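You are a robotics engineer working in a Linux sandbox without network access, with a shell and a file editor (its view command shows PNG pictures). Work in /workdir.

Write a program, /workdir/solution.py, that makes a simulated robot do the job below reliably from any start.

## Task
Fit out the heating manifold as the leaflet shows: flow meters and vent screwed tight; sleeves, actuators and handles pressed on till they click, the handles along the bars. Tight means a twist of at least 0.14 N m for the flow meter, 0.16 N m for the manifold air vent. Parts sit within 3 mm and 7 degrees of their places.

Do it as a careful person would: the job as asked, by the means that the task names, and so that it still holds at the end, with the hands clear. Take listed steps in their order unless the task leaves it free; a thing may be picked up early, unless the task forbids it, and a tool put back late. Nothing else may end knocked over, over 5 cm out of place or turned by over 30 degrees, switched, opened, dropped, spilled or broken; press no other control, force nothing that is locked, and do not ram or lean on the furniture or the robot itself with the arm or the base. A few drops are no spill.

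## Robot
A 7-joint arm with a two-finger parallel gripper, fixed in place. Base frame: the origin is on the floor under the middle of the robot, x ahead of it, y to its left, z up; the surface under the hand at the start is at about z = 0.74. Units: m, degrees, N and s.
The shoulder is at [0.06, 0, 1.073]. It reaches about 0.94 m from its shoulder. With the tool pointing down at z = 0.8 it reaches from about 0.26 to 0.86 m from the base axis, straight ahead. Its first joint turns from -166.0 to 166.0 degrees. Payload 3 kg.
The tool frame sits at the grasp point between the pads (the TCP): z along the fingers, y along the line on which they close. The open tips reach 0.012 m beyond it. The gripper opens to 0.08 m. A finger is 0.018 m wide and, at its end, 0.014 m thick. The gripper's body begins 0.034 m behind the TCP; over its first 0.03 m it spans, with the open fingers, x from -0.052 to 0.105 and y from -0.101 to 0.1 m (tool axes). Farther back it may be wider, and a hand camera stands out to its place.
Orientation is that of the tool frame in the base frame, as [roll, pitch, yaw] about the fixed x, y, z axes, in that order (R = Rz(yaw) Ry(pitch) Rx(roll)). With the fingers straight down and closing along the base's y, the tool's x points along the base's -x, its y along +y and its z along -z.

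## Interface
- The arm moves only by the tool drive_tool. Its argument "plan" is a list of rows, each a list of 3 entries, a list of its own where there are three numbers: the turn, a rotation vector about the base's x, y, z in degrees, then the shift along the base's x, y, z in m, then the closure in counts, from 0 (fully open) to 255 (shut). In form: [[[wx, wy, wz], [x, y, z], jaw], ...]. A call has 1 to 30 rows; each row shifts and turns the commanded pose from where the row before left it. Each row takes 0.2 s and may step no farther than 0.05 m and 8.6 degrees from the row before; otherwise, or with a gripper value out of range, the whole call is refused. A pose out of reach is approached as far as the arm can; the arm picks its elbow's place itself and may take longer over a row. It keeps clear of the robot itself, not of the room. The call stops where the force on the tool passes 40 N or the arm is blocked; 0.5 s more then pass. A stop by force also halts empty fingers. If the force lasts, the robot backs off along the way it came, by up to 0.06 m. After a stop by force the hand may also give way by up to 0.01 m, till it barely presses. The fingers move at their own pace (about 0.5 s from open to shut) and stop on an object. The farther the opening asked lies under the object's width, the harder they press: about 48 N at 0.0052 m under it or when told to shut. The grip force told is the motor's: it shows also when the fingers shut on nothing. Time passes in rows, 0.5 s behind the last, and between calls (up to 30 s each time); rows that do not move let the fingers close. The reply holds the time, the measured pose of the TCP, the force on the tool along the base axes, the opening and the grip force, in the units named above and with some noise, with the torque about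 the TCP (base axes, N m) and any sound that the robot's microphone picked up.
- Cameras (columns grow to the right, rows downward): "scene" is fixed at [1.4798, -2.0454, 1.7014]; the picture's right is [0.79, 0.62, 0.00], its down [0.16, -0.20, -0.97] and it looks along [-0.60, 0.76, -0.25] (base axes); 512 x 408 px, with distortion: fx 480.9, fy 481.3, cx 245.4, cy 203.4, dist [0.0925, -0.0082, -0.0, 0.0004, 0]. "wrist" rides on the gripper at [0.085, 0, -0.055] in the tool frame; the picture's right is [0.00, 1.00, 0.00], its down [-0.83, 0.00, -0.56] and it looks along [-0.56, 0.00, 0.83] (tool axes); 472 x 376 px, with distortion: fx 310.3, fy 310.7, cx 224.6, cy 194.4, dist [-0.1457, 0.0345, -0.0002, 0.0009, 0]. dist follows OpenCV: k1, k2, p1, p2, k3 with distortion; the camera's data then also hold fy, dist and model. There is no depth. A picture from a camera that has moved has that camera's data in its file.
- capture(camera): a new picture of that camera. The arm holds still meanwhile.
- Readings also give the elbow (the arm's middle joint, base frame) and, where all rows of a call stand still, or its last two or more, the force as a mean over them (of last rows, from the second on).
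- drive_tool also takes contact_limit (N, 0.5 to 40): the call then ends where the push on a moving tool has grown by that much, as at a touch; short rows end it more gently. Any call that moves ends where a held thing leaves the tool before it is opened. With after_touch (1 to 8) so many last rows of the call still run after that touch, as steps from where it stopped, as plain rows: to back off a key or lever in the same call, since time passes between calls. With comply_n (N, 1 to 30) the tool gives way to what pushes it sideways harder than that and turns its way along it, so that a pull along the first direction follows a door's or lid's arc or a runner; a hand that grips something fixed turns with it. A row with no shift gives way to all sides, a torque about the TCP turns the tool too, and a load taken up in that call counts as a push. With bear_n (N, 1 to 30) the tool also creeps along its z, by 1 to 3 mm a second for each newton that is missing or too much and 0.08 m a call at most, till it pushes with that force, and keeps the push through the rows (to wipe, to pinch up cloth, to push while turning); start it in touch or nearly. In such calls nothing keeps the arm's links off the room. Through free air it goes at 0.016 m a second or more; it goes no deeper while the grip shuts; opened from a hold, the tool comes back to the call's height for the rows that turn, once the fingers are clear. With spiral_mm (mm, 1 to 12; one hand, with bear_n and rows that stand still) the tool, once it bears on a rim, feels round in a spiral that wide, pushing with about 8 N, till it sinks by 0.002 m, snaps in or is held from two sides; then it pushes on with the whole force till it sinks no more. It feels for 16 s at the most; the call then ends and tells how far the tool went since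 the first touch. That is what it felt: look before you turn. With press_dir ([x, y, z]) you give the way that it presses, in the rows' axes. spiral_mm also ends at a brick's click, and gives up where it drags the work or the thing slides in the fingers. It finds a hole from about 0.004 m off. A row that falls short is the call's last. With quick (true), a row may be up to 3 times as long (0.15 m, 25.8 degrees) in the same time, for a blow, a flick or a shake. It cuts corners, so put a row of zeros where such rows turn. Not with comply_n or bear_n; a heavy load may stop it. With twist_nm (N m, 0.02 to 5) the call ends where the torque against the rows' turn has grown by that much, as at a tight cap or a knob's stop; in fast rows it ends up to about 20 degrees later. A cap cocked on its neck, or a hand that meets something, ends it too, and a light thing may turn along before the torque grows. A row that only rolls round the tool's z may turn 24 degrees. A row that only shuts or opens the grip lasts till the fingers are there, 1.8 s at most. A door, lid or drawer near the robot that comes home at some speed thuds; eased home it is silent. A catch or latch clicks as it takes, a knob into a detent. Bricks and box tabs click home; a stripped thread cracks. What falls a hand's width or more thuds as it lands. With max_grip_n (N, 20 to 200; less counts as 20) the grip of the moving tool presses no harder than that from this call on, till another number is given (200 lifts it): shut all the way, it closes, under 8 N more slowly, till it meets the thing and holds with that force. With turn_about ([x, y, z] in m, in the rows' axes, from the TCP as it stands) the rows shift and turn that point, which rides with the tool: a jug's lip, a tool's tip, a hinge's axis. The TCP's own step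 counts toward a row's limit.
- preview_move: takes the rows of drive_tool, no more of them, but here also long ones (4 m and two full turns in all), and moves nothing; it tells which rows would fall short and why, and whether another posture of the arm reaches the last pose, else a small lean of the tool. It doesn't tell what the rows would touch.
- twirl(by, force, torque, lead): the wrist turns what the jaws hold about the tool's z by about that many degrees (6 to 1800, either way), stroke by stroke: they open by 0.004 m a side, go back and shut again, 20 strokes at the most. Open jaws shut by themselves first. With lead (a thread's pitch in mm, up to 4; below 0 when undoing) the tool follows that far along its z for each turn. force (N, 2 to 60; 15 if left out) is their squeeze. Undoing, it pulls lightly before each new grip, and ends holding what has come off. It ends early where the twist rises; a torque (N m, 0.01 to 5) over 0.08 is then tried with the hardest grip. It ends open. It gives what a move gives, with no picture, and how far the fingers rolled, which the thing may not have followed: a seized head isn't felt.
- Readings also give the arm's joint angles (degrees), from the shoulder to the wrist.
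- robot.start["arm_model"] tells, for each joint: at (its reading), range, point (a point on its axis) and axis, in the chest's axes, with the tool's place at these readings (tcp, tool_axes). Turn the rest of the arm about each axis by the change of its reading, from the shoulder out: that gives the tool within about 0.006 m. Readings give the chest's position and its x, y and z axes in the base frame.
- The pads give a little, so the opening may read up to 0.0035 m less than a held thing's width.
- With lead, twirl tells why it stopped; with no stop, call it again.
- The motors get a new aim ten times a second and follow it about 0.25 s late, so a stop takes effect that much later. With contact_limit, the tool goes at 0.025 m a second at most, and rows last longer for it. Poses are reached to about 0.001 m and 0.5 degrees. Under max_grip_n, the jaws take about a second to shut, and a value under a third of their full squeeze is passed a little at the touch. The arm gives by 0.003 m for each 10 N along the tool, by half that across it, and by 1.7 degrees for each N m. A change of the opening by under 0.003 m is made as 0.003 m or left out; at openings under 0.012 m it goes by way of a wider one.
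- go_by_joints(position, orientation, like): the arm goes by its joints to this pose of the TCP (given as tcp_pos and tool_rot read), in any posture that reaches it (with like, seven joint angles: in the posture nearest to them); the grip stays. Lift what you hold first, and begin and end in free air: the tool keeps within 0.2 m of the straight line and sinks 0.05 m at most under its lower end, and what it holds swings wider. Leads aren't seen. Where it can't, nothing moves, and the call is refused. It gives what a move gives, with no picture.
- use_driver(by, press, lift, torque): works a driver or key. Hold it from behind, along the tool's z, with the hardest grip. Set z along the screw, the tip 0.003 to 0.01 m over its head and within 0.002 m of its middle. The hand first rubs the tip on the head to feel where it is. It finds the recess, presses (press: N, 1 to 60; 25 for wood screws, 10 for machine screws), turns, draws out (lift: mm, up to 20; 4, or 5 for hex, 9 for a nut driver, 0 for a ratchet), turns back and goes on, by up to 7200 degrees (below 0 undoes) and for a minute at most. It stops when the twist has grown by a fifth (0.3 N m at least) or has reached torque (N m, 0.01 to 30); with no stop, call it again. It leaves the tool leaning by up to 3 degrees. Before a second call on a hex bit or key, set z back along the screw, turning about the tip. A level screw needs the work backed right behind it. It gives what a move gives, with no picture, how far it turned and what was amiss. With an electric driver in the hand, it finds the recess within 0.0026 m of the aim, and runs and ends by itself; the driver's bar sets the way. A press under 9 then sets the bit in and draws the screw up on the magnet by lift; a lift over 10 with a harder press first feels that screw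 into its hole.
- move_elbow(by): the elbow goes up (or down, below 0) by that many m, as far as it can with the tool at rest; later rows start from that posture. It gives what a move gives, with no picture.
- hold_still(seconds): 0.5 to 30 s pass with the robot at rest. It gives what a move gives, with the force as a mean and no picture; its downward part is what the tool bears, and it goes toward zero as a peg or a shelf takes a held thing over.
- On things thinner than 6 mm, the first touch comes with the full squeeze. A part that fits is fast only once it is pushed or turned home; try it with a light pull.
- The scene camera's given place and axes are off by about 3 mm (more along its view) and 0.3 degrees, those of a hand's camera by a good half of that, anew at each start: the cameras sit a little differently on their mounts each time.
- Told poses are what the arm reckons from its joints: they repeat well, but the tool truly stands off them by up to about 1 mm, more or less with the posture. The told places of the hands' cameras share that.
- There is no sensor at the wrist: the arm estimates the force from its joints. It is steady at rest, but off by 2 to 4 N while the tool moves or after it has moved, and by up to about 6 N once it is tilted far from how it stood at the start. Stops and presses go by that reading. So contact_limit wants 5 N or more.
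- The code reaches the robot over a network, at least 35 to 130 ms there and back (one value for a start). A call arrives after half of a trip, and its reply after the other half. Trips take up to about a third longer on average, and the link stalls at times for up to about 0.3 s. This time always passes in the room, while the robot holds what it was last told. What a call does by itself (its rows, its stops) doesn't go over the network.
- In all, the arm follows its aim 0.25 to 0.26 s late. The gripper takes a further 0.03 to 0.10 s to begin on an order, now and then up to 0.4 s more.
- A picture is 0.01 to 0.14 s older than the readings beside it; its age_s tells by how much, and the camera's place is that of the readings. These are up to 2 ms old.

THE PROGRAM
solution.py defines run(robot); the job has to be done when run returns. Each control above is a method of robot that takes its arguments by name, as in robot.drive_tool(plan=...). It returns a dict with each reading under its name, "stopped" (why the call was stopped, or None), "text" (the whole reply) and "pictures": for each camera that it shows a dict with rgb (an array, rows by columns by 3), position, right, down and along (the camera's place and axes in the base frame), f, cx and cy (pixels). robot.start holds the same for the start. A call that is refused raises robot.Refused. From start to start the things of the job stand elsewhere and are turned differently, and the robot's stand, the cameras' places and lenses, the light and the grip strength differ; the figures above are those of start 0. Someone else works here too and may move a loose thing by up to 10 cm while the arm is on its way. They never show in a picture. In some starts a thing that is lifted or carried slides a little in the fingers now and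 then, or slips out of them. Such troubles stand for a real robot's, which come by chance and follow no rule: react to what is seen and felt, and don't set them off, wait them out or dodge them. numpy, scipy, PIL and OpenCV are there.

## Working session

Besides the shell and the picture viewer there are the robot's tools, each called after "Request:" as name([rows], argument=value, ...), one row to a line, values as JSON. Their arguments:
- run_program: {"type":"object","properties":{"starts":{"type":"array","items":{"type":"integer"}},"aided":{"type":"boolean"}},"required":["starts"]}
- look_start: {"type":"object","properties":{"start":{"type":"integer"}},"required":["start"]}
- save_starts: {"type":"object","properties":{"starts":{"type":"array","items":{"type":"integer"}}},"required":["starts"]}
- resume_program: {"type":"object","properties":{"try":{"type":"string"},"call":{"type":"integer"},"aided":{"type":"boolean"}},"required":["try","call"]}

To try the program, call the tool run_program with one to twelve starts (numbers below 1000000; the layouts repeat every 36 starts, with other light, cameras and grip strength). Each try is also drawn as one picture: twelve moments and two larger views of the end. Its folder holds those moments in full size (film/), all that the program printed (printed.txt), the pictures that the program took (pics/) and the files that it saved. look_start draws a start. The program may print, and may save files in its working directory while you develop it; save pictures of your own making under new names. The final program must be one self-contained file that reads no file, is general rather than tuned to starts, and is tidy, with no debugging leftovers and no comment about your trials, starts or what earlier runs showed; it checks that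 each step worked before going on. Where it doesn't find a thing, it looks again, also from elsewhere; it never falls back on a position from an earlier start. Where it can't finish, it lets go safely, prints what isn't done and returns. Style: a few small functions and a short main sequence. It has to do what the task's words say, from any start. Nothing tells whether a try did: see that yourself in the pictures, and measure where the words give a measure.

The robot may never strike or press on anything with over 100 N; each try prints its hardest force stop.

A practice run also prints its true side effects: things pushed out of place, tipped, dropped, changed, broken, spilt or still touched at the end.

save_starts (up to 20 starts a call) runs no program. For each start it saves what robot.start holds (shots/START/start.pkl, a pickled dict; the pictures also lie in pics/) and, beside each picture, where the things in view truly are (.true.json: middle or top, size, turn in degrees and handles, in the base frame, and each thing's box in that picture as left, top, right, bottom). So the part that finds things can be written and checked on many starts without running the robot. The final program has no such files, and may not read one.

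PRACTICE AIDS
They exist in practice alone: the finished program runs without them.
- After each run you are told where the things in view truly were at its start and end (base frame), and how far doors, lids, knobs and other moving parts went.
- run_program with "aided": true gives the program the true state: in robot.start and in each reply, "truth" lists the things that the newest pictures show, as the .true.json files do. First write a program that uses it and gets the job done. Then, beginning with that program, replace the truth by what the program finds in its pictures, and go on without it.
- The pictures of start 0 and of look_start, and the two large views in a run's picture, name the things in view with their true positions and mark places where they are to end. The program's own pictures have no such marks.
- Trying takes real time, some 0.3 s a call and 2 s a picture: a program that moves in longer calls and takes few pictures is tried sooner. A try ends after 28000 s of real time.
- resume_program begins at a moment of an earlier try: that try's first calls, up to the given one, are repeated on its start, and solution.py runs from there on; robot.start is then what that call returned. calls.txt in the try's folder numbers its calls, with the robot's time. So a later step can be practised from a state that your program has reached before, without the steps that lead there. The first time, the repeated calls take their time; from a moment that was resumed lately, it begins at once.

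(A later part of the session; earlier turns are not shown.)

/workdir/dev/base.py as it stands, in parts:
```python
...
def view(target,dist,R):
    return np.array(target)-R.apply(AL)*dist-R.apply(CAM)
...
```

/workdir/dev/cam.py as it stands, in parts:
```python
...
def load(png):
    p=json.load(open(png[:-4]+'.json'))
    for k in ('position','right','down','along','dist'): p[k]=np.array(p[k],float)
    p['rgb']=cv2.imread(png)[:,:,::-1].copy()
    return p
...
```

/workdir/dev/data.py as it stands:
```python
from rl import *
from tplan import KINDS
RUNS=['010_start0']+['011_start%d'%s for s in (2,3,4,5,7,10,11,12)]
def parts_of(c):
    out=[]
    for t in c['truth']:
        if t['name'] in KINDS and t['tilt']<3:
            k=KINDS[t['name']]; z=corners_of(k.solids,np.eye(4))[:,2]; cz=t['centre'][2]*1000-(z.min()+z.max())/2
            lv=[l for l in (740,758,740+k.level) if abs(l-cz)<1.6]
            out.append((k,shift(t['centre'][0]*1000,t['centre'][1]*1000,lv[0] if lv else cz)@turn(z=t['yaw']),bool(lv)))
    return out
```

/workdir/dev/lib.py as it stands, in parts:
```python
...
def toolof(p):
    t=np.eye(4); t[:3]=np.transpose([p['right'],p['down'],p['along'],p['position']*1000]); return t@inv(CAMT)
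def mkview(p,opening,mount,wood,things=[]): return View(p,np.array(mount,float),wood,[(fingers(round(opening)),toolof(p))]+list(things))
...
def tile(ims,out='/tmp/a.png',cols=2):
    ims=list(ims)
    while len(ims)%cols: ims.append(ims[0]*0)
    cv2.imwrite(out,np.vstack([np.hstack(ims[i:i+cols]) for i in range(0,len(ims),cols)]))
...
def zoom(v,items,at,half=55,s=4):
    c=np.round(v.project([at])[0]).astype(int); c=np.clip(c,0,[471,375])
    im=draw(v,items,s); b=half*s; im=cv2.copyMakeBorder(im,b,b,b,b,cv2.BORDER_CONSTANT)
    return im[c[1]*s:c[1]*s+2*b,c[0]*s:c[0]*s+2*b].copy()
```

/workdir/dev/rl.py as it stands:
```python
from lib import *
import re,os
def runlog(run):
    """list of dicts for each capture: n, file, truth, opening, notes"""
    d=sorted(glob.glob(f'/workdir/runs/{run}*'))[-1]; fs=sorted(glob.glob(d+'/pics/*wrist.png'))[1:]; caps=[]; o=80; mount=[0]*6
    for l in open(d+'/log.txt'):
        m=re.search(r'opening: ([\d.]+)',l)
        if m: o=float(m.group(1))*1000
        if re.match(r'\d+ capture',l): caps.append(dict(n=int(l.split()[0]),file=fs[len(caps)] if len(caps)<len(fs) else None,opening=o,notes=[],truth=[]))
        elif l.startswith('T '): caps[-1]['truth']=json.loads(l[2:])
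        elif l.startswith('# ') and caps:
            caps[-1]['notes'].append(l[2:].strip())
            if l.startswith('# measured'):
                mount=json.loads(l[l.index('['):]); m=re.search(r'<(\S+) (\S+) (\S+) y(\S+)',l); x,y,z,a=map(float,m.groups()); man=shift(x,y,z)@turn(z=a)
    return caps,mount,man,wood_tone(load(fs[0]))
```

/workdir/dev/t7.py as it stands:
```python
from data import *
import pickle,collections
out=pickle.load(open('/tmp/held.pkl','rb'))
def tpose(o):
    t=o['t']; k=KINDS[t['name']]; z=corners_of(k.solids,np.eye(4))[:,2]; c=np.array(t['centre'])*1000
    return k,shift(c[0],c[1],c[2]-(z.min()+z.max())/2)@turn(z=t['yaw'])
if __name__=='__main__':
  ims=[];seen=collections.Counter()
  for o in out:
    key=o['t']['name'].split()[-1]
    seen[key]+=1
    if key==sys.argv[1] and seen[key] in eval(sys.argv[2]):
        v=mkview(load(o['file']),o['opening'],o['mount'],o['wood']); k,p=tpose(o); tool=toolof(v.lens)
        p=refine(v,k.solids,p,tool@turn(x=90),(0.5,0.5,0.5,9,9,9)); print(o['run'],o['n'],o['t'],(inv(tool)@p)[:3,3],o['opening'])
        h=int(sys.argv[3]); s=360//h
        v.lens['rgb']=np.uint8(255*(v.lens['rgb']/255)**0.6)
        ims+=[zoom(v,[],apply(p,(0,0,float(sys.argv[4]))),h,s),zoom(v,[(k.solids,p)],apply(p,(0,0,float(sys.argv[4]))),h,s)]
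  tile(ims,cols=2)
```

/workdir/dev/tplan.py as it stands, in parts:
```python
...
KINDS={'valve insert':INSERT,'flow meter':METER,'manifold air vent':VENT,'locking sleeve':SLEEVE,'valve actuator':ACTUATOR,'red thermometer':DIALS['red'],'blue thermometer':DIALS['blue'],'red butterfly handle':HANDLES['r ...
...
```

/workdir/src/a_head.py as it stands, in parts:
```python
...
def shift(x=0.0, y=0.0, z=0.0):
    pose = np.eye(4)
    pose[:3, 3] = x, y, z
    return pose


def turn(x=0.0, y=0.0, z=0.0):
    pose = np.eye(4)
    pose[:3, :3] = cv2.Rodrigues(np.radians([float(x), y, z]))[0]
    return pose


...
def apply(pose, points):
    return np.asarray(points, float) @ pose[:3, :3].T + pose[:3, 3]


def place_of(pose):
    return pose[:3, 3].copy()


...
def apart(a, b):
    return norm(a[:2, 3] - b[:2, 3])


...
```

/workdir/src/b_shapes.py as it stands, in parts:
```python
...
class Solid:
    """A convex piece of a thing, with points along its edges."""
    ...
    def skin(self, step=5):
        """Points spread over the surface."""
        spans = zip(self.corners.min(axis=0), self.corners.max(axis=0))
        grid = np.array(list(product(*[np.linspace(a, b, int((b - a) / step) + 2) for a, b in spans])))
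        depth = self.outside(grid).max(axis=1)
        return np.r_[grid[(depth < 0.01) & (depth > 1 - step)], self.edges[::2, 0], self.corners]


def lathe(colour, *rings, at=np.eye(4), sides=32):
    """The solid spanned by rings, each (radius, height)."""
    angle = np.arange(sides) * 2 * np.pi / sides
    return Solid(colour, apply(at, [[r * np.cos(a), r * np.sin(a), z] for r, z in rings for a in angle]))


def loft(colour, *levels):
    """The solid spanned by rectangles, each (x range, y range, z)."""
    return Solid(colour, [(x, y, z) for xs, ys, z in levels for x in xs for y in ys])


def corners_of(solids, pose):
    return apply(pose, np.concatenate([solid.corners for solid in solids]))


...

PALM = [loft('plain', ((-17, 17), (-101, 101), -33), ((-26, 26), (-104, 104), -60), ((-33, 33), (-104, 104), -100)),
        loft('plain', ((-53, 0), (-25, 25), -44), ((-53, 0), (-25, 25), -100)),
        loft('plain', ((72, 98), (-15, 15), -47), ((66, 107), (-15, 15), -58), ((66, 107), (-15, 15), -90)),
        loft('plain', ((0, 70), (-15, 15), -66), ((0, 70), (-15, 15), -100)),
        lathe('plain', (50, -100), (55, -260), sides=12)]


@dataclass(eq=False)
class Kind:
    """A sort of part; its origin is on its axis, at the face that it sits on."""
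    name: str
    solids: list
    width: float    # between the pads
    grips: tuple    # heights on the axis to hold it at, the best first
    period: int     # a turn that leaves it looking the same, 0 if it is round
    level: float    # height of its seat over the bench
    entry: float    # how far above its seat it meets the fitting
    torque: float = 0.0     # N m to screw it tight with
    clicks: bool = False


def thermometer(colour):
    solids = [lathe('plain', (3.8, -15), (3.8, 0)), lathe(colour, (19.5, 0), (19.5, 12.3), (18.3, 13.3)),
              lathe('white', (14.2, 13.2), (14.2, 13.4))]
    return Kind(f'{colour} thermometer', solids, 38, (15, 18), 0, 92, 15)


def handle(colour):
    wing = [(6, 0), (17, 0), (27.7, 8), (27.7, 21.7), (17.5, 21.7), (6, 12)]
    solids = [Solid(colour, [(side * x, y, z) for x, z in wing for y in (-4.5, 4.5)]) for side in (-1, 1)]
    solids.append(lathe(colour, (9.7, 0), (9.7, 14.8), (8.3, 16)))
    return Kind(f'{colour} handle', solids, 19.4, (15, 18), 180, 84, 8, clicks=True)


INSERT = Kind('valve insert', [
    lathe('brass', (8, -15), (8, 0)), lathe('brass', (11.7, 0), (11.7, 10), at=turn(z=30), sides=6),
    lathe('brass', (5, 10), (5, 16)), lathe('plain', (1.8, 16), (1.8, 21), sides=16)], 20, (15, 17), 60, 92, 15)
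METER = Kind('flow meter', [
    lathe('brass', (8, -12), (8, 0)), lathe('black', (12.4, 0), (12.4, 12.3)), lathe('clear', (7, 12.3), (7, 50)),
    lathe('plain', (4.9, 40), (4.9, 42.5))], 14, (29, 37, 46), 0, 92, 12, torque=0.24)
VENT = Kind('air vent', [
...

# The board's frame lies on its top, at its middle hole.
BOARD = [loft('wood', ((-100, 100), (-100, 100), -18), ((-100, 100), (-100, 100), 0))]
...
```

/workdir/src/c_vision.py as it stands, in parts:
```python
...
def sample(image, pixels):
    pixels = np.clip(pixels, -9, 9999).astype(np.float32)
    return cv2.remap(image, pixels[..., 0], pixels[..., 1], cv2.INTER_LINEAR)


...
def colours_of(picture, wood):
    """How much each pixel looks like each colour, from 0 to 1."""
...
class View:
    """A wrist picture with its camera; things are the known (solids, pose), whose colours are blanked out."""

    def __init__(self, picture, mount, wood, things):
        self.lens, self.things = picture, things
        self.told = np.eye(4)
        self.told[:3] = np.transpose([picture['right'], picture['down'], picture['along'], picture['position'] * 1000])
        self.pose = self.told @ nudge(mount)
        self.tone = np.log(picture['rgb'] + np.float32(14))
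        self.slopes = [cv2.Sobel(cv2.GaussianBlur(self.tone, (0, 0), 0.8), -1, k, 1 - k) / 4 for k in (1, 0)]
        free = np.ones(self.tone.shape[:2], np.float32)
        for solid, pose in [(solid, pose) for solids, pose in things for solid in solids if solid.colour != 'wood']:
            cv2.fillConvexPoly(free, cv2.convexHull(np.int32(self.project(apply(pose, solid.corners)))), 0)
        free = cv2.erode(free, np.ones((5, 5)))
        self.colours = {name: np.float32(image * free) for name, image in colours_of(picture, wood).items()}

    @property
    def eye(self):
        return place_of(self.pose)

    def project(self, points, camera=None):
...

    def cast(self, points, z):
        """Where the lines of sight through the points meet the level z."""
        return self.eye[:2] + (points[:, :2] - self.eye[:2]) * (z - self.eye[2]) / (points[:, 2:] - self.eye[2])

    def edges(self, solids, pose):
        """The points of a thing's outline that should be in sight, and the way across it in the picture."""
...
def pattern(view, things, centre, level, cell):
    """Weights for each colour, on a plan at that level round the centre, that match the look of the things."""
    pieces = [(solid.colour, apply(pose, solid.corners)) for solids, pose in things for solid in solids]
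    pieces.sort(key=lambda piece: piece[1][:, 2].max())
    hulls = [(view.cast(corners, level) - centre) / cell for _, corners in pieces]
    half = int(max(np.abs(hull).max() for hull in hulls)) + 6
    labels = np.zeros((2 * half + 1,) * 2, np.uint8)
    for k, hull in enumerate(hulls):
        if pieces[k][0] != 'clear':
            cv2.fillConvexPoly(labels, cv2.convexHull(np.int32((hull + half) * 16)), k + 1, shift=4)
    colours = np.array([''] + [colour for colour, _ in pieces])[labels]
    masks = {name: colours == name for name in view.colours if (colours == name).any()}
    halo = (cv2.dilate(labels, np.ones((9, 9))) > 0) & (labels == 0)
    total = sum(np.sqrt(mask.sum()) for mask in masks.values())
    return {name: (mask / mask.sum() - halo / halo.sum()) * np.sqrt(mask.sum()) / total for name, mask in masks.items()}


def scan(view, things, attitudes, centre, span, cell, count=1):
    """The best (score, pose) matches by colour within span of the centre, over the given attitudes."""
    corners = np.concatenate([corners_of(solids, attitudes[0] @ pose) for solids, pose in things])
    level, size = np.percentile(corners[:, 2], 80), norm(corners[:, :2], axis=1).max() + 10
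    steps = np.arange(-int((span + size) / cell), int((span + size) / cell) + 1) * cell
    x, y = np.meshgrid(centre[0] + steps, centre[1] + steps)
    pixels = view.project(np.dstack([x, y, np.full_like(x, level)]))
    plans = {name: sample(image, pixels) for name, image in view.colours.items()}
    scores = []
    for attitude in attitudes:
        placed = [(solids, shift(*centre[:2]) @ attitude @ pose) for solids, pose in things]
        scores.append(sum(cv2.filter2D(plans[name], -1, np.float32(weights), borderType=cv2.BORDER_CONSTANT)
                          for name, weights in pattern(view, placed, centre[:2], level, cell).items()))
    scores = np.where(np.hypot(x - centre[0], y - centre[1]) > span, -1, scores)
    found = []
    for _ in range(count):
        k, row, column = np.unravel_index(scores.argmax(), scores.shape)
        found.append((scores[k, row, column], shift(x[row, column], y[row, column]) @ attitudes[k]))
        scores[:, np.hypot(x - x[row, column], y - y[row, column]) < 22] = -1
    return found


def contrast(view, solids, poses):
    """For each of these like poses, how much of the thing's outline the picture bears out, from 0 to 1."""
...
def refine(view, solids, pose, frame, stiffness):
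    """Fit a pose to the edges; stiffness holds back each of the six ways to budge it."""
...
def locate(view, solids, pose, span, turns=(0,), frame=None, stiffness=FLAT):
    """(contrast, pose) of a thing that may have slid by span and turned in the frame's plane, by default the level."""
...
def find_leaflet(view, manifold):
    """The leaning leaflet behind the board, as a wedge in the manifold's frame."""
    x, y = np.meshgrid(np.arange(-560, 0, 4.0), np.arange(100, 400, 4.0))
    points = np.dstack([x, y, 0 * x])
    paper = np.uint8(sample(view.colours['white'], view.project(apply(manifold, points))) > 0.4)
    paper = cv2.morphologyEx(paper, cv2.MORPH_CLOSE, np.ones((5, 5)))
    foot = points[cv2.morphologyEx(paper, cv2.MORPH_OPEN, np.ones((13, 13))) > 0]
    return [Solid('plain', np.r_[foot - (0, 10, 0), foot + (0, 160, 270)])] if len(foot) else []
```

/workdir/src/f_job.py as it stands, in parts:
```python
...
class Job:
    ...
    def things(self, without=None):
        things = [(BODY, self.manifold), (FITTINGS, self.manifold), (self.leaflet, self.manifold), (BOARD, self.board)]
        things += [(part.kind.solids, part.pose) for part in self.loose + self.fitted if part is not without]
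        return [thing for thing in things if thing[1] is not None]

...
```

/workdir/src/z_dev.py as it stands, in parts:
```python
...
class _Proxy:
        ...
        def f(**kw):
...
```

View /tmp/a.png

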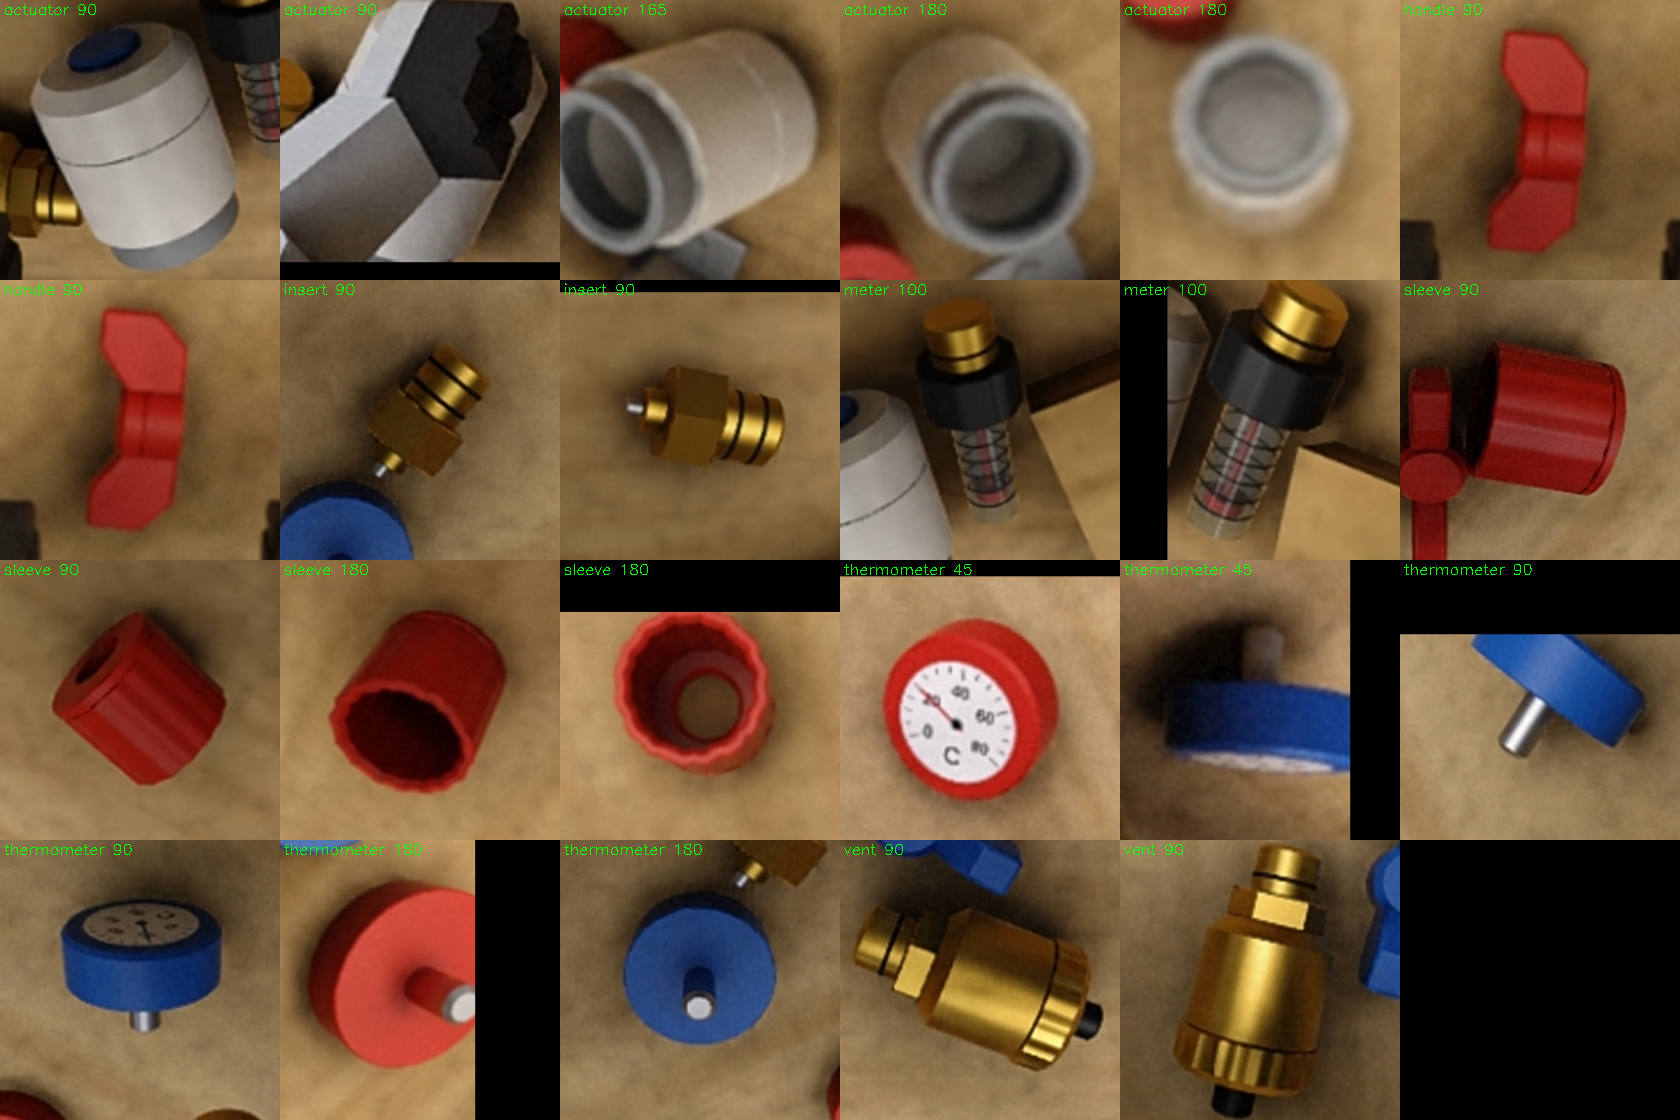

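```bash
cd /workdir && cp -r src src_v1 && python3 - <<'EOF'
s=open('src/b_shapes.py').read()
a=s.index("PALM = ["); b=s.index("# The board's frame")
new='''PALM = [loft('plain', ((-17, 17), (-101, 101), -33), ((-26, 26), (-104, 104), -60), ((-33, 33), (-104, 104), -100)),
        loft('plain', ((-53, 0), (-25, 25), -44), ((-53, 0), (-25, 25), -100)),
        loft('plain', ((72, 98), (-15, 15), -47), ((66, 107), (-15, 15), -58), ((66, 107), (-15, 15), -90)),
        loft('plain', ((0, 70), (-15, 15), -66), ((0, 70), (-15, 15), -100)),
        lathe('plain', (50, -100), (55, -260), sides=12)]
DRUM = lathe('plain', (57, -58), (57, 130), at=turn(x=-90), sides=12)
FOREARM = Solid('plain', np.r_[DRUM.corners, lathe('plain', (57, -260), (57, -259), sides=12).corners]).skin(12)


@dataclass(eq=False)
class Kind:
    """A sort of part; its origin is on its axis, at the face that it sits on."""
    name: str
    solids: list
    width: float    # between the pads
    waist: tuple    # the stretch of its axis that is so wide
    grip: float     # the best height to hold it at
    leans: tuple    # the angles from upright at which it can rest on the bench
    level: float    # height of its seat over the bench
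    entry: float    # how far above its seat it meets the fitting
    period: int = 0         # a turn that leaves it looking the same, 0 if it is round
    torque: float = 0.0     # N m to screw it tight with
    clicks: bool = False

    def __post_init__(self):
        self.corners = corners_of(self.solids, np.eye(4))
        self.middle = np.array([0, 0, (self.corners[:, 2].min() + self.corners[:, 2].max()) / 2])

    def resting(self, attitude):
        """The pose in that attitude, with its middle over the origin and its lowest point level with it."""
        pose = attitude @ shift(*-self.middle)
        return shift(z=-apply(pose, self.corners)[:, 2].min()) @ pose


def peg(length, *seals):
    return [lathe('brass', (7.2, -length), (8, 1 - length), (8, 0))] + [
        lathe('brass', (8.2, z - 0.6), (8.2, z + 0.6)) for z in seals]


def thermometer(colour):
    solids = [lathe('plain', (3.8, -15), (3.8, 0)), lathe(colour, (19.5, 0), (19.5, 12.3), (18.3, 13.3)),
              lathe('white', (14.2, 13.2), (14.2, 13.4))]
    return Kind(f'{colour} thermometer', solids, 38.5, (0, 12), 15, (0, 43, 90, 180), 92, 15)


def handle(colour):
    wing = [(6, 0), (17, 0), (27.7, 8), (27.7, 21.7), (17.5, 21.7), (6, 12)]
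    solids = [Solid(colour, [(side * x, y, z) for x, z in wing for y in (-4.5, 4.5)]) for side in (-1, 1)]
    solids.append(lathe(colour, (9.7, 0), (9.7, 14.8), (8.3, 16)))
    return Kind(f'{colour} handle', solids, 19.4, (0, 15), 15, (0, 90, 180), 84, 8, period=180, clicks=True)


INSERT = Kind('valve insert', peg(15, -4.5, -10) + [
    lathe('brass', (11.7, 0), (11.7, 12), at=turn(z=30), sides=6), lathe('brass', (5, 12), (5, 16)),
    lathe('plain', (1.8, 16), (1.8, 21), sides=16)], 20, (0, 12), 15, (0, 90), 92, 15, period=60)
METER = Kind('flow meter', peg(12, -4) + [
    lathe('black', (12.4, 0), (12.4, 12.3)), lathe('clear', (7, 12.3), (7, 50)),
    lathe('plain', (4.9, 40), (4.9, 42.5))], 14, (28, 50), 29, (0, 99), 92, 12, torque=0.24)
VENT = Kind('air vent', peg(12, -4) + [
    lathe('plain', (11, 0), (11, 6), sides=6), lathe('brass', (13, 6), (16, 9), (16, 36)),
    lathe('brass', (16.7, 36), (16.7, 42), (15, 43.5)), lathe('black', (4.9, 43.5), (4.9, 52.7))],
    33, (9, 42), 30, (0, 88), 92, 12, torque=0.26)
SLEEVE = Kind('sleeve', [
    lathe('plain', (14, -0.1), (14, 0.1)), lathe('red', (16.7, 0), (16.7, 29.7)),
    lathe('black', (7.4, 29.6), (7.4, 29.8))], 33, (0, 30), 32, (0, 90, 180), 80, 35, clicks=True)
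ACTUATOR = Kind('actuator', [
    lathe('white', (14.5, -0.1), (14.5, 0.1)), lathe('white', (17.5, 0), (17.5, 9)),
    lathe('white', (20.5, 9), (20.5, 48.5)), lathe('white', (20.5, 48.5), (16.5, 53.5)),
    lathe('blue', (8.5, 53.5), (8.5, 54.7))], 40.5, (9, 48), 35, (0, 90, 180), 80, 24, clicks=True)
DIALS = {colour: thermometer(colour) for colour in ('red', 'blue')}
HANDLES = {colour: handle(colour) for colour in ('red', 'blue')}

'''
open('src/b_shapes.py','w').write(s[:a]+new+s[b:])

s=open('src/c_vision.py').read()
s=s.replace('''    """A wrist picture with its camera; things are the known (solids, pose), whose colours are blanked out."""''','''    """A wrist picture with its camera; things are the (solids, pose) known to be there."""''')
s=s.replace('''        free = cv2.erode(free, np.ones((5, 5)))
        self.colours = {name: np.float32(image * free) for name, image in colours_of(picture, wood).items()}
''','''        self.colours = {name: np.float32(image) for name, image in colours_of(picture, wood).items()}
''')
s=s.replace('''        free = np.ones(self.tone.shape[:2], np.float32)
        for solid, pose in [(solid, pose) for solids, pose in things for solid in solids if solid.colour != 'wood']:
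            cv2.fillConvexPoly(free, cv2.convexHull(np.int32(self.project(apply(pose, solid.corners)))), 0)
''','')
s=s.replace('''    def cast(self''','''    def unexplained(self):
        """The colours, with those of the known things blanked out."""
        free = np.ones(self.tone.shape[:2], np.float32)
        for solids, pose in self.things:
            for solid in solids * (solids is not BOARD):
                cv2.fillConvexPoly(free, cv2.convexHull(np.int32(self.project(apply(pose, solid.corners)))), 0)
        return {name: image * cv2.erode(free, np.ones((5, 5))) for name, image in self.colours.items()}

    def cast(self''')
s=s.replace('''    pieces = [(solid.colour, apply(pose, solid.corners)) for solids, pose in things for solid in solids]
    pieces.sort(key=lambda piece: piece[1][:, 2].max())
''','''    pieces = []
    for solid, pose in sorted([(solid, pose) for solids, pose in things for solid in solids if solid.colour != 'clear'],
                              key=lambda piece: -norm(apply(piece[1], piece[0].corners.mean(axis=0)) - view.eye)):
        pieces.append((solid.colour.replace('white', 'plain'), apply(pose, solid.corners)))
        lit = solid.edges[(solid.edges[:, 2:] @ pose[2, :3]).max(axis=1) > 0.55, 0]
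        if solid.colour == 'white':     # white sides take on the bench's colour
            pieces.append(('white', apply(pose, lit)))
''')
s=s.replace('''        if pieces[k][0] != 'clear':
            cv2.fillConvexPoly(labels, cv2.convexHull(np.int32((hull + half) * 16)), k + 1, shift=4)
''','''        cv2.fillConvexPoly(labels, cv2.convexHull(np.int32((hull + half) * 16)), k + 1, shift=4)
''')
s=s.replace('''def scan(view, things, attitudes, centre, span, cell, count=1):''','''def scan(view, colours, things, attitudes, centre, span, cell, count=1):''')
s=s.replace("for name, image in view.colours.items()}\n    scores","for name, image in colours.items()}\n    scores")
s=s.replace("sample(view.colours['white'], view.project(apply(manifold","sample(view.unexplained()['white'], view.project(apply(manifold")
open('src/c_vision.py','w').write(s)
EOF
cd dev && cat > fposes.py <<'EOF'
# poses of the fallen parts from the truth's centre; the yaw is searched
from data import *
import pickle,collections
out=pickle.load(open('/tmp/fallen.pkl','rb')); res=[]
for o in out:
    if o['d']>260: continue
    k=KINDS[o['t']['name']]; lean=min(k.leans,key=lambda l:abs(l-o['t']['tilt']))
    if abs(lean-o['t']['tilt'])>4: continue
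    v=mkview(load(o['file']),o['opening'],o['mount'],o['wood']); c=np.array(o['t']['centre'])*1000
    p=shift(c[0],c[1],740)@k.resting(turn(x=lean))
    try:
        fits=[locate(v,k.solids,p,5,(a,),shift(*c)) for a in (range(0,360,10) if lean<180 or k.period else (0,))]
    except Mishap: continue
    s,p=max(fits,key=lambda f:f[0]); o.update(pose=p,score=s,lean=lean); res.append(o)
    ax=p[:3,2]; print(o['run'],o['n'],k.name,lean,'%.2f'%s,apply(p,k.middle)-c,o['t']['yaw'],round(np.degrees(np.arctan2(ax[1],ax[0]))),o['t']['size'])
pickle.dump(res,open('/tmp/fposes.pkl','wb'))
EOF
time python3 fposes.py | sort -k3,4 | awk 'NR%3==0'
```

```text
012_start41 218 actuator 90 0.55 [-0.53  0.67 -0.5 ] 8.0 -82 [0.041, 0.041, 0.055]
012_start46 214 actuator 90 0.55 [ 0.95 -0.13 -0.5 ] -35.0 -123 [0.041, 0.041, 0.055]
012_start36 153 air vent 88 0.17 [-0.61 -0.2   0.39] 157.0 69 [0.034, 0.034, 0.065]
012_start41 162 air vent 88 0.44 [-0.81  0.31  0.39] 23.0 114 [0.034, 0.034, 0.065]
012_start41 211 air vent 88 0.49 [-0.21 -0.56  0.39] 23.0 113 [0.034, 0.034, 0.065]
012_start41 221 air vent 88 0.38 [-0.08 -0.6   0.39] 23.0 113 [0.034, 0.034, 0.065]
012_start46 221 air vent 88 0.29 [-0.59  0.19  0.39] -139.0 -53 [0.034, 0.034, 0.065]
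012_start46 176 blue handle 90 0.53 [ 0.57  0.1  -0.3 ] 89.0 -174 [0.056, 0.02, 0.022]
012_start46 217 blue handle 90 0.55 [ 0.27  2.13 -0.3 ] 89.0 179 [0.056, 0.02, 0.022]
012_start36 125 blue thermometer 43 0.64 [ 1.4  -5.22 -0.02] 24.0 76 [0.039, 0.039, 0.029]
012_start41 162 blue thermometer 90 0.60 [-0.08 -0.71 -0.5 ] -12.0 -101 [0.039, 0.039, 0.029]
012_start41 202 blue thermometer 180 0.70 [ 0.9  -0.97  0.2 ] -31.0 147 [0.039, 0.039, 0.029]
012_start41 221 blue thermometer 180 0.74 [ 0.96 -1.39  0.2 ] -31.0 -40 [0.039, 0.039, 0.029]
012_start47 146 blue thermometer 180 0.73 [0.09 0.02 0.2 ] -105.0 -18 [0.039, 0.039, 0.029]
012_start47 98 blue thermometer 180 0.37 [0.7  0.28 0.2 ] -105.0 52 [0.039, 0.039, 0.029]
012_start36 76 flow meter 99 0.19 [1.95 0.52 0.76] 32.0 -61 [0.025, 0.025, 0.062]
012_start46 201 flow meter 99 0.45 [ 0.34 -0.56  0.76] 150.0 49 [0.025, 0.025, 0.062]
012_start46 221 flow meter 99 0.46 [ 0.76 -1.    0.76] 150.0 49 [0.025, 0.025, 0.062]
011_start11 347 red handle 90 0.48 [-0.06  0.02 -0.3 ] -2.0 -92 [0.056, 0.02, 0.022]
012_start36 120 red thermometer 43 0.75 [ 0.3   0.06 -0.02] 174.0 64 [0.039, 0.039, 0.029]
012_start41 205 red thermometer 180 0.73 [-0.39 -0.09  0.2 ] 40.0 51 [0.039, 0.039, 0.029]
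012_start46 132 red thermometer 180 0.69 [ 0.62 -0.46  0.2 ] 101.0 -86 [0.039, 0.039, 0.029]
012_start46 214 red thermometer 180 0.70 [ 0.79 -0.13  0.2 ] 101.0 106 [0.039, 0.039, 0.029]
012_start47 161 red thermometer 180 0.71 [ 1.22 -0.61  0.2 ] 97.0 5 [0.039, 0.039, 0.029]
012_start36 153 sleeve 180 0.38 [ 1.12 -0.35 -0.05] 84.0 116 [0.034, 0.034, 0.03]
012_start47 166 sleeve 180 0.73 [ 0.1   0.93 -0.05] -30.0 -71 [0.034, 0.034, 0.03]
012_start41 153 sleeve 90 0.59 [-0.76 -0.37  0.7 ] -27.0 63 [0.034, 0.034, 0.03]
012_start46 176 sleeve 90 0.68 [ 0.41 -0.17 -0.3 ] 33.0 -57 [0.034, 0.034, 0.03]
011_start4 111 valve insert 90 0.32 [ 1.92 -1.22  1.7 ] 51.0 141 [0.024, 0.02, 0.036]
011_start4 202 valve insert 90 0.25 [-4.57 -5.69  1.7 ] 51.0 -11 [0.024, 0.02, 0.036]
011_start4 78 valve insert 90 0.28 [ 0.89 -0.31  1.7 ] 51.0 140 [0.024, 0.02, 0.036]
012_start41 199 valve insert 90 0.41 [-0.57 -1.36  1.7 ] -112.0 -22 [0.024, 0.02, 0.036]
012_start41 208 valve insert 90 0.37 [ 0.09 -0.8   1.7 ] -112.0 -24 [0.024, 0.02, 0.036]
012_start46 176 valve insert 90 0.36 [ 0.86 -0.41  1.7 ] -172.0 -82 [0.024, 0.02, 0.036]
012_start46 204 valve insert 90 0.37 [ 0.12 -0.07  1.7 ] -148.0 -57 [0.024, 0.02, 0.036]
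012_start46 217 valve insert 90 0.43 [-0.87  1.99  1.7 ] -172.0 -81 [0.024, 0.02, 0.036]
012_start47 125 valve insert 90 0.33 [-0.44  1.16  1.7 ] 18.0 108 [0.024, 0.02, 0.036]
real	2m30.292s
user	2m29.017s
sys	0m0.318s
```

```bash
cd /workdir/dev && cat > dims.py <<'EOF'
from t7 import *
import random
def pg(d,L,*seals): return [lathe('brass',(d['pr']-d['ch'],-L),(d['pr'],d['ch']-L),(d['pr'],0))]+[lathe('brass',(d['pr']+.2,z-d['sw']),(d['pr']+.2,z+d['sw'])) for z in seals]
M={
'insert':(dict(pr=8,ch=.8,sw=.6,L=15,s1=-4.5,s2=-10,hr=11.7,hh=12,sr=5,sh=16,nr=1.8,nh=21),lambda d:pg(d,d['L'],d['s1'],d['s2'])+[lathe('brass',(d['hr'],0),(d['hr'],d['hh']),at=turn(z=30),sides=6),lathe('brass',(d['sr'],d['hh']),(d['sr'],d['sh'])),lathe('plain',(d['nr'],d['sh']),(d['nr'],d['nh']),sides=16)]),
'meter':(dict(pr=8,ch=.8,sw=.6,L=12,s1=-4,kr=12.4,kh=12.3,fr=4.9,f0=40,f1=42.5,tr=7,th=50),lambda d:pg(d,d['L'],d['s1'])+[lathe('black',(d['kr'],0),(d['kr'],d['kh'])),lathe('plain',(d['tr'],d['kh']),(d['tr'],d['th']))]),
'vent':(dict(pr=8,ch=.8,sw=.6,L=12,s1=-4,hr=11,hh=6,r0=13,z1=9,br=16,bh=36,cr=16.7,c1=42,tr=15,c2=43.5,nr=4.9,nh=52.7),lambda d:pg(d,d['L'],d['s1'])+[lathe('plain',(d['hr'],0),(d['hr'],d['hh'])),lathe('brass',(d['r0'],d['hh']),(d['br'],d['z1']),(d['br'],d['bh'])),lathe('brass',(d['cr'],d['bh']),(d['cr'],d['c1']),(d['tr'],d['c2'])),lathe('black',(d['nr'],d['c2']),(d['nr'],d['nh']))]),
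'sleeve':(dict(b=14,r=16.7,h=29.7,t=7.4),lambda d:[lathe('plain',(d['b'],-.1),(d['b'],.1)),lathe('red',(d['r'],0),(d['r'],d['h'])),lathe('black',(d['t'],d['h']-.1),(d['t'],d['h']+.1))]),
'actuator':(dict(b=14.5,cr=17.5,ch=9,r=20.5,h=48.5,tr=16.5,th=53.5,br=8.5,bh=54.7),lambda d:[lathe('white',(d['b'],-.1),(d['b'],.1)),lathe('white',(d['cr'],0),(d['cr'],d['ch'])),lathe('white',(d['r'],d['ch']),(d['r'],d['h'])),lathe('white',(d['r'],d['h']),(d['tr'],d['th'])),lathe('blue',(d['br'],d['th']),(d['br'],d['bh']))]),
'thermometer':(dict(pr=3.8,L=15,r=19.5,h=12.3,tr=18.3,th=13.3,w=14.2),lambda d:[lathe('plain',(d['pr'],-d['L']),(d['pr'],0)),lathe('red',(d['r'],0),(d['r'],d['h']),(d['tr'],d['th'])),lathe('white',(d['w'],d['th']-.1),(d['w'],d['th']+.1))]),
'handle':(dict(x1=17,x2=27.7,z1=8,z2=21.7,x3=17.5,z3=12,y=4.5,r=9.7,h=14.8,tr=8.3,th=16),lambda d:[Solid('red',[(s*x,y,z) for x,z in [(6,0),(d['x1'],0),(d['x2'],d['z1']),(d['x2'],d['z2']),(d['x3'],d['z2']),(6,d['z3'])] for y in (-d['y'],d['y'])]) for s in (-1,1)]+[lathe('red',(d['r'],0),(d['r'],d['h']),(d['tr'],d['th']))]),
}
def observations(key):
    obs=[]; random.seed(1)
    H=[o for o in out if o['t']['name'].endswith(key)]; random.shuffle(H)
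    for o in H[:12]:
        v=mkview(load(o['file']),o['opening'],o['mount'],o['wood']); k,p=tpose(o); obs.append([v,p,toolof(v.lens)@turn(x=90),(0.5,0.5,0.5,2,9,2),'held'])
    F=[o for o in pickle.load(open('/tmp/fposes.pkl','rb')) if o['t']['name'].endswith(key) and o['score']>0.34]; random.shuffle(F)
    for o in F[:12]: obs.append([mkview(load(o['file']),o['opening'],o['mount'],o['wood']),o['pose'],shift(*place_of(o['pose'])),(.3,.3,1,3,3,.3),'fallen'])
    U=[]
    for run in RUNS:
        caps,mount,man,wood=runlog(run)
        for c in caps:
            if not c['file']: continue
            ns=[n for n in c['notes'] if n.startswith('recognise')]
            if len(ns)==1 and key in ns[0]: U.append((c,mount,wood))
    random.shuffle(U)
    for c,mount,wood in U[:10]:
        v=mkview(load(c['file']),c['opening'],mount,wood); tool=toolof(v.lens)
        ps=[(k,p) for k,p,ok in parts_of(c) if ok and k.name.endswith(key) and apart(p,tool)<12]
        if ps:
            p=ps[0][1]
            if p[2,3]>750: v.things.append((BOARD,shift(*place_of(p))))
            obs.append([v,p,shift(*place_of(p)),(.3,.3,5,9,9,.5),'hover'])
    return obs
for key in sys.argv[1:]:
    d,make=M[key]; obs=observations(key)
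    def sc(sol):
        r=[]
        for v,p,*_ in obs:
            try: r.append(contrast(v,sol,p[None])[0])
            except Mishap: r.append(0)
        return np.array(r)
    for rnd in range(3):
        sol=make(d)
        for o in obs:
            try: o[1]=refine(o[0],sol,o[1],o[2],np.array(o[3]))
            except Mishap: pass
        s=sc(sol); print(key,rnd,{w:round(float(np.mean([x for x,o in zip(s,obs) if o[4]==w])),3) for w in set(o[4] for o in obs)},len(obs))
        for n in d:
            vals=[d[n]+x for x in ((-1.5,-1,-.5,0,.5,1,1.5) if rnd==0 else (-.5,-.25,0,.25,.5)) if n not in('ch','sw','nr') or d[n]+x>0.05]
            d[n]=max(vals,key=lambda x:sc(make({**d,n:x})).mean())
        print({n:round(x,2) for n,x in d.items()},flush=True)
EOF
(python3 dims.py insert meter handle > /tmp/d1.txt 2>&1 &) ; python3 dims.py vent sleeve actuator thermometer; sleep 20; cat /tmp/d1.txt
```

```text
vent 0 {'hover': 0.556, 'held': 0.426, 'fallen': 0.43} 14
{'pr': 7.5, 'ch': 0.8, 'sw': 0.6, 'L': 12, 's1': -4.5, 'hr': 11, 'hh': 7, 'r0': 12, 'z1': 10.5, 'br': 16, 'bh': 34.5, 'cr': 16.7, 'c1': 42, 'tr': 13.5, 'c2': 43.5, 'nr': 4.9, 'nh': 52.7}
vent 1 {'hover': 0.603, 'held': 0.477, 'fallen': 0.501} 14
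{'pr': 7.5, 'ch': 0.55, 'sw': 0.6, 'L': 12.25, 's1': -4.25, 'hr': 10.75, 'hh': 6.75, 'r0': 12, 'z1': 10.75, 'br': 16, 'bh': 34.5, 'cr': 16.95, 'c1': 42.25, 'tr': 14.0, 'c2': 43.75, 'nr': 4.65, 'nh': 52.7}
vent 2 {'hover': 0.608, 'held': 0.512, 'fallen': 0.508} 14
{'pr': 7.5, 'ch': 0.8, 'sw': 0.85, 'L': 12.25, 's1': -4.25, 'hr': 10.75, 'hh': 6.75, 'r0': 12.25, 'z1': 10.75, 'br': 16, 'bh': 34.5, 'cr': 16.95, 'c1': 42.25, 'tr': 14.0, 'c2': 43.75, 'nr': 4.65, 'nh': 52.7}
sleeve 0 {'hover': 0.803, 'held': 0.801, 'fallen': 0.668} 18
{'b': 14, 'r': 16.7, 'h': 29.7, 't': 7.4}
sleeve 1 {'hover': 0.803, 'held': 0.801, 'fallen': 0.669} 18
{'b': 14.25, 'r': 16.7, 'h': 29.7, 't': 7.4}
sleeve 2 {'hover': 0.805, 'held': 0.802, 'fallen': 0.672} 18
{'b': 14.25, 'r': 16.7, 'h': 29.7, 't': 7.4}
actuator 0 {'hover': 0.438, 'held': 0.382, 'fallen': 0.563} 27
{'b': 16.0, 'cr': 18.0, 'ch': 10, 'r': 20.5, 'h': 48.5, 'tr': 16.5, 'th': 52.5, 'br': 9.0, 'bh': 53.7}
actuator 1 {'hover': 0.528, 'held': 0.456, 'fallen': 0.634} 27
{'b': 15.5, 'cr': 18.0, 'ch': 10.25, 'r': 20.5, 'h': 48.25, 'tr': 16.5, 'th': 52.5, 'br': 9.0, 'bh': 53.2}
actuator 2 {'hover': 0.55, 'held': 0.544, 'fallen': 0.64} 27
{'b': 15.0, 'cr': 18.0, 'ch': 10.25, 'r': 20.5, 'h': 48.25, 'tr': 16.5, 'th': 52.5, 'br': 9.0, 'bh': 52.95}
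thermometer 0 {'hover': 0.773, 'held': 0.697, 'fallen': 0.692} 34
{'pr': 3.8, 'L': 15.5, 'r': 19.5, 'h': 10.8, 'tr': 18.3, 'th': 13.3, 'w': 14.2}
thermometer 1 {'hover': 0.785, 'held': 0.774, 'fallen': 0.698} 34
{'pr': 3.55, 'L': 15.75, 'r': 19.5, 'h': 10.8, 'tr': 18.3, 'th': 13.3, 'w': 14.2}
thermometer 2 {'hover': 0.786, 'held': 0.774, 'fallen': 0.704} 34
{'pr': 3.55, 'L': 15.75, 'r': 19.5, 'h': 11.05, 'tr': 18.3, 'th': 13.3, 'w': 14.2}
insert 0 {'held': 0.539, 'fallen': 0.394, 'hover': 0.558} 29
{'pr': 8, 'ch': 0.8, 'sw': 0.6, 'L': 15, 's1': -4.0, 's2': -10, 'hr': 11.7, 'hh': 11.5, 'sr': 4.5, 'sh': 16.5, 'nr': 1.8, 'nh': 21}
insert 1 {'held': 0.566, 'fallen': 0.433, 'hover': 0.557} 29
{'pr': 8, 'ch': 1.05, 'sw': 0.85, 'L': 15.25, 's1': -4.0, 's2': -10, 'hr': 11.7, 'hh': 11.5, 'sr': 4.25, 'sh': 16.5, 'nr': 1.8, 'nh': 20.75}
insert 2 {'held': 0.57, 'fallen': 0.435, 'hover': 0.556} 29
{'pr': 8, 'ch': 1.05, 'sw': 0.85, 'L': 15.25, 's1': -4.25, 's2': -10.25, 'hr': 11.7, 'hh': 11.5, 'sr': 4.5, 'sh': 16.75, 'nr': 1.8, 'nh': 21.0}
meter 0 {'held': 0.221, 'fallen': 0.239, 'hover': 0.197} 31
{'pr': 8, 'ch': 0.8, 'sw': 0.6, 'L': 12, 's1': -4, 'kr': 12.4, 'kh': 12.3, 'fr': 3.4, 'f0': 38.5, 'f1': 41.0, 'tr': 7.5, 'th': 48.5}
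meter 1 {'held': 0.24, 'fallen': 0.247, 'hover': 0.216} 31
{'pr': 7.75, 'ch': 0.55, 'sw': 0.6, 'L': 12, 's1': -4, 'kr': 12.65, 'kh': 12.55, 'fr': 2.9, 'f0': 38.0, 'f1': 40.5, 'tr': 7.5, 'th': 48.75}
meter 2 {'held': 0.259, 'fallen': 0.254, 'hover': 0.216} 31
{'pr': 7.75, 'ch': 0.55, 'sw': 0.6, 'L': 12, 's1': -3.75, 'kr': 12.9, 'kh': 12.8, 'fr': 2.4, 'f0': 37.5, 'f1': 40.0, 'tr': 7.5, 'th': 48.75}
handle 0 {'held': 0.56, 'fallen': 0.525, 'hover': 0.601} 32
{'x1': 18.5, 'x2': 27.7, 'z1': 8, 'z2': 21.7, 'x3': 17.5, 'z3': 12.5, 'y': 4.5, 'r': 9.7, 'h': 13.3, 'tr': 8.3, 'th': 16}
handle 1 {'held': 0.588, 'fallen': 0.554, 'hover': 0.614} 32
{'x1': 19.0, 'x2': 27.7, 'z1': 8.25, 'z2': 21.45, 'x3': 17.75, 'z3': 12.0, 'y': 4.5, 'r': 9.7, 'h': 13.05, 'tr': 8.3, 'th': 16}
handle 2 {'held': 0.589, 'fallen': 0.563, 'hover': 0.623} 32
{'x1': 19.5, 'x2': 27.95, 'z1': 8.25, 'z2': 21.45, 'x3': 18.0, 'z3': 12.25, 'y': 4.5, 'r': 9.7, 'h': 13.3, 'tr': 8.3, 'th': 16}
```

```bash
cd /workdir && python3 - <<'EOF'
s=open('src/b_shapes.py').read()
a=s.index("def peg("); b=s.index("DIALS = ")
new='''def peg(length, *seals):
    return [lathe('brass', (7, -length), (7.9, 1 - length), (7.9, 0))] + [
        lathe('brass', (8.1, z - 0.8), (8.1, z + 0.8)) for z in seals]


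def thermometer(colour):
    solids = [lathe('plain', (3.6, -15.6), (3.6, 0)), lathe(colour, (19.5, 0), (19.5, 11), (18.3, 13.3)),
              lathe('white', (14.2, 13.2), (14.2, 13.4))]
    return Kind(f'{colour} thermometer', solids, 38.5, (0, 12), 15, (0, 43, 90, 180), 92, 15)


def handle(colour):
    wing = [(6, 0), (19.3, 0), (27.9, 8.2), (27.9, 21.5), (18, 21.5), (6, 12.2)]
    solids = [Solid(colour, [(side * x, y, z) for x, z in wing for y in (-4.5, 4.5)]) for side in (-1, 1)]
    solids.append(lathe(colour, (9.7, 0), (9.7, 13.3), (8.3, 16)))
    return Kind(f'{colour} handle', solids, 19.4, (0, 15), 15, (0, 90, 180), 84, 8, period=180, clicks=True)


INSERT = Kind('valve insert', peg(15.2, -4.2, -10.2) + [
    lathe('brass', (11.7, 0), (11.7, 11.5), at=turn(z=30), sides=6), lathe('brass', (4.5, 11.5), (4.5, 16.7)),
    lathe('plain', (1.8, 16.7), (1.8, 21), sides=16)], 20, (0, 12), 15, (0, 90), 92, 15, period=60)
METER = Kind('flow meter', peg(12, -4) + [
    lathe('black', (12.6, 0), (12.6, 12.5)), lathe('clear', (7, 12.5), (7, 50)),
    lathe('plain', (4.9, 40), (4.9, 42.5))], 14, (28, 50), 29, (0, 99), 92, 12, torque=0.24)
VENT = Kind('air vent', peg(12.2, -4.2) + [
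    lathe('plain', (10.8, 0), (10.8, 6.8)), lathe('brass', (12.2, 6.8), (16, 10.7), (16, 34.5)),
    lathe('brass', (16.9, 34.5), (16.9, 42.2), (14, 43.7)), lathe('black', (4.7, 43.7), (4.7, 52.7))],
    33, (11, 42), 30, (0, 88), 92, 12, torque=0.26)
SLEEVE = Kind('sleeve', [
    lathe('plain', (14.2, -0.1), (14.2, 0.1)), lathe('red', (16.7, 0), (16.7, 29.7)),
    lathe('black', (7.4, 29.6), (7.4, 29.8))], 33, (0, 30), 32, (0, 90, 180), 80, 35, clicks=True)
ACTUATOR = Kind('actuator', [
    lathe('white', (15, -0.1), (15, 0.1)), lathe('white', (18, 0), (18, 10.2)),
    lathe('white', (20.5, 10.2), (20.5, 48.3)), lathe('white', (20.5, 48.3), (16.5, 52.5)),
    lathe('blue', (9, 52.5), (9, 54))], 40.5, (10, 48), 35, (0, 90, 180), 80, 24, clicks=True)
'''
open('src/b_shapes.py','w').write(s[:a]+new+s[b:])
EOF
cd dev && cat > t8.py <<'EOF'
import sys; sys.argv=sys.argv[:1]
from dims import *
obs=observations('meter'); ims=[]
import collections; cnt=collections.Counter()
for v,p,f,st,w in obs:
    cnt[w]+=1
    if cnt[w]>4: continue
    p=refine(v,METER.solids,p,f,np.array(st)); s=contrast(v,METER.solids,p[None])[0]
    c=apply(p,METER.middle); h=int(36*310/norm(c-v.eye))
    im=cv2.resize(zoom(v,[(METER.solids,p)],c,h,4),(400,400),interpolation=cv2.INTER_AREA); cv2.putText(im,'%s %.2f'%(w,s),(3,14),0,0.5,(0,255,0)); ims.append(im)
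tile(ims,cols=4)
EOF
python3 t8.py
```

```text
(no output)
```

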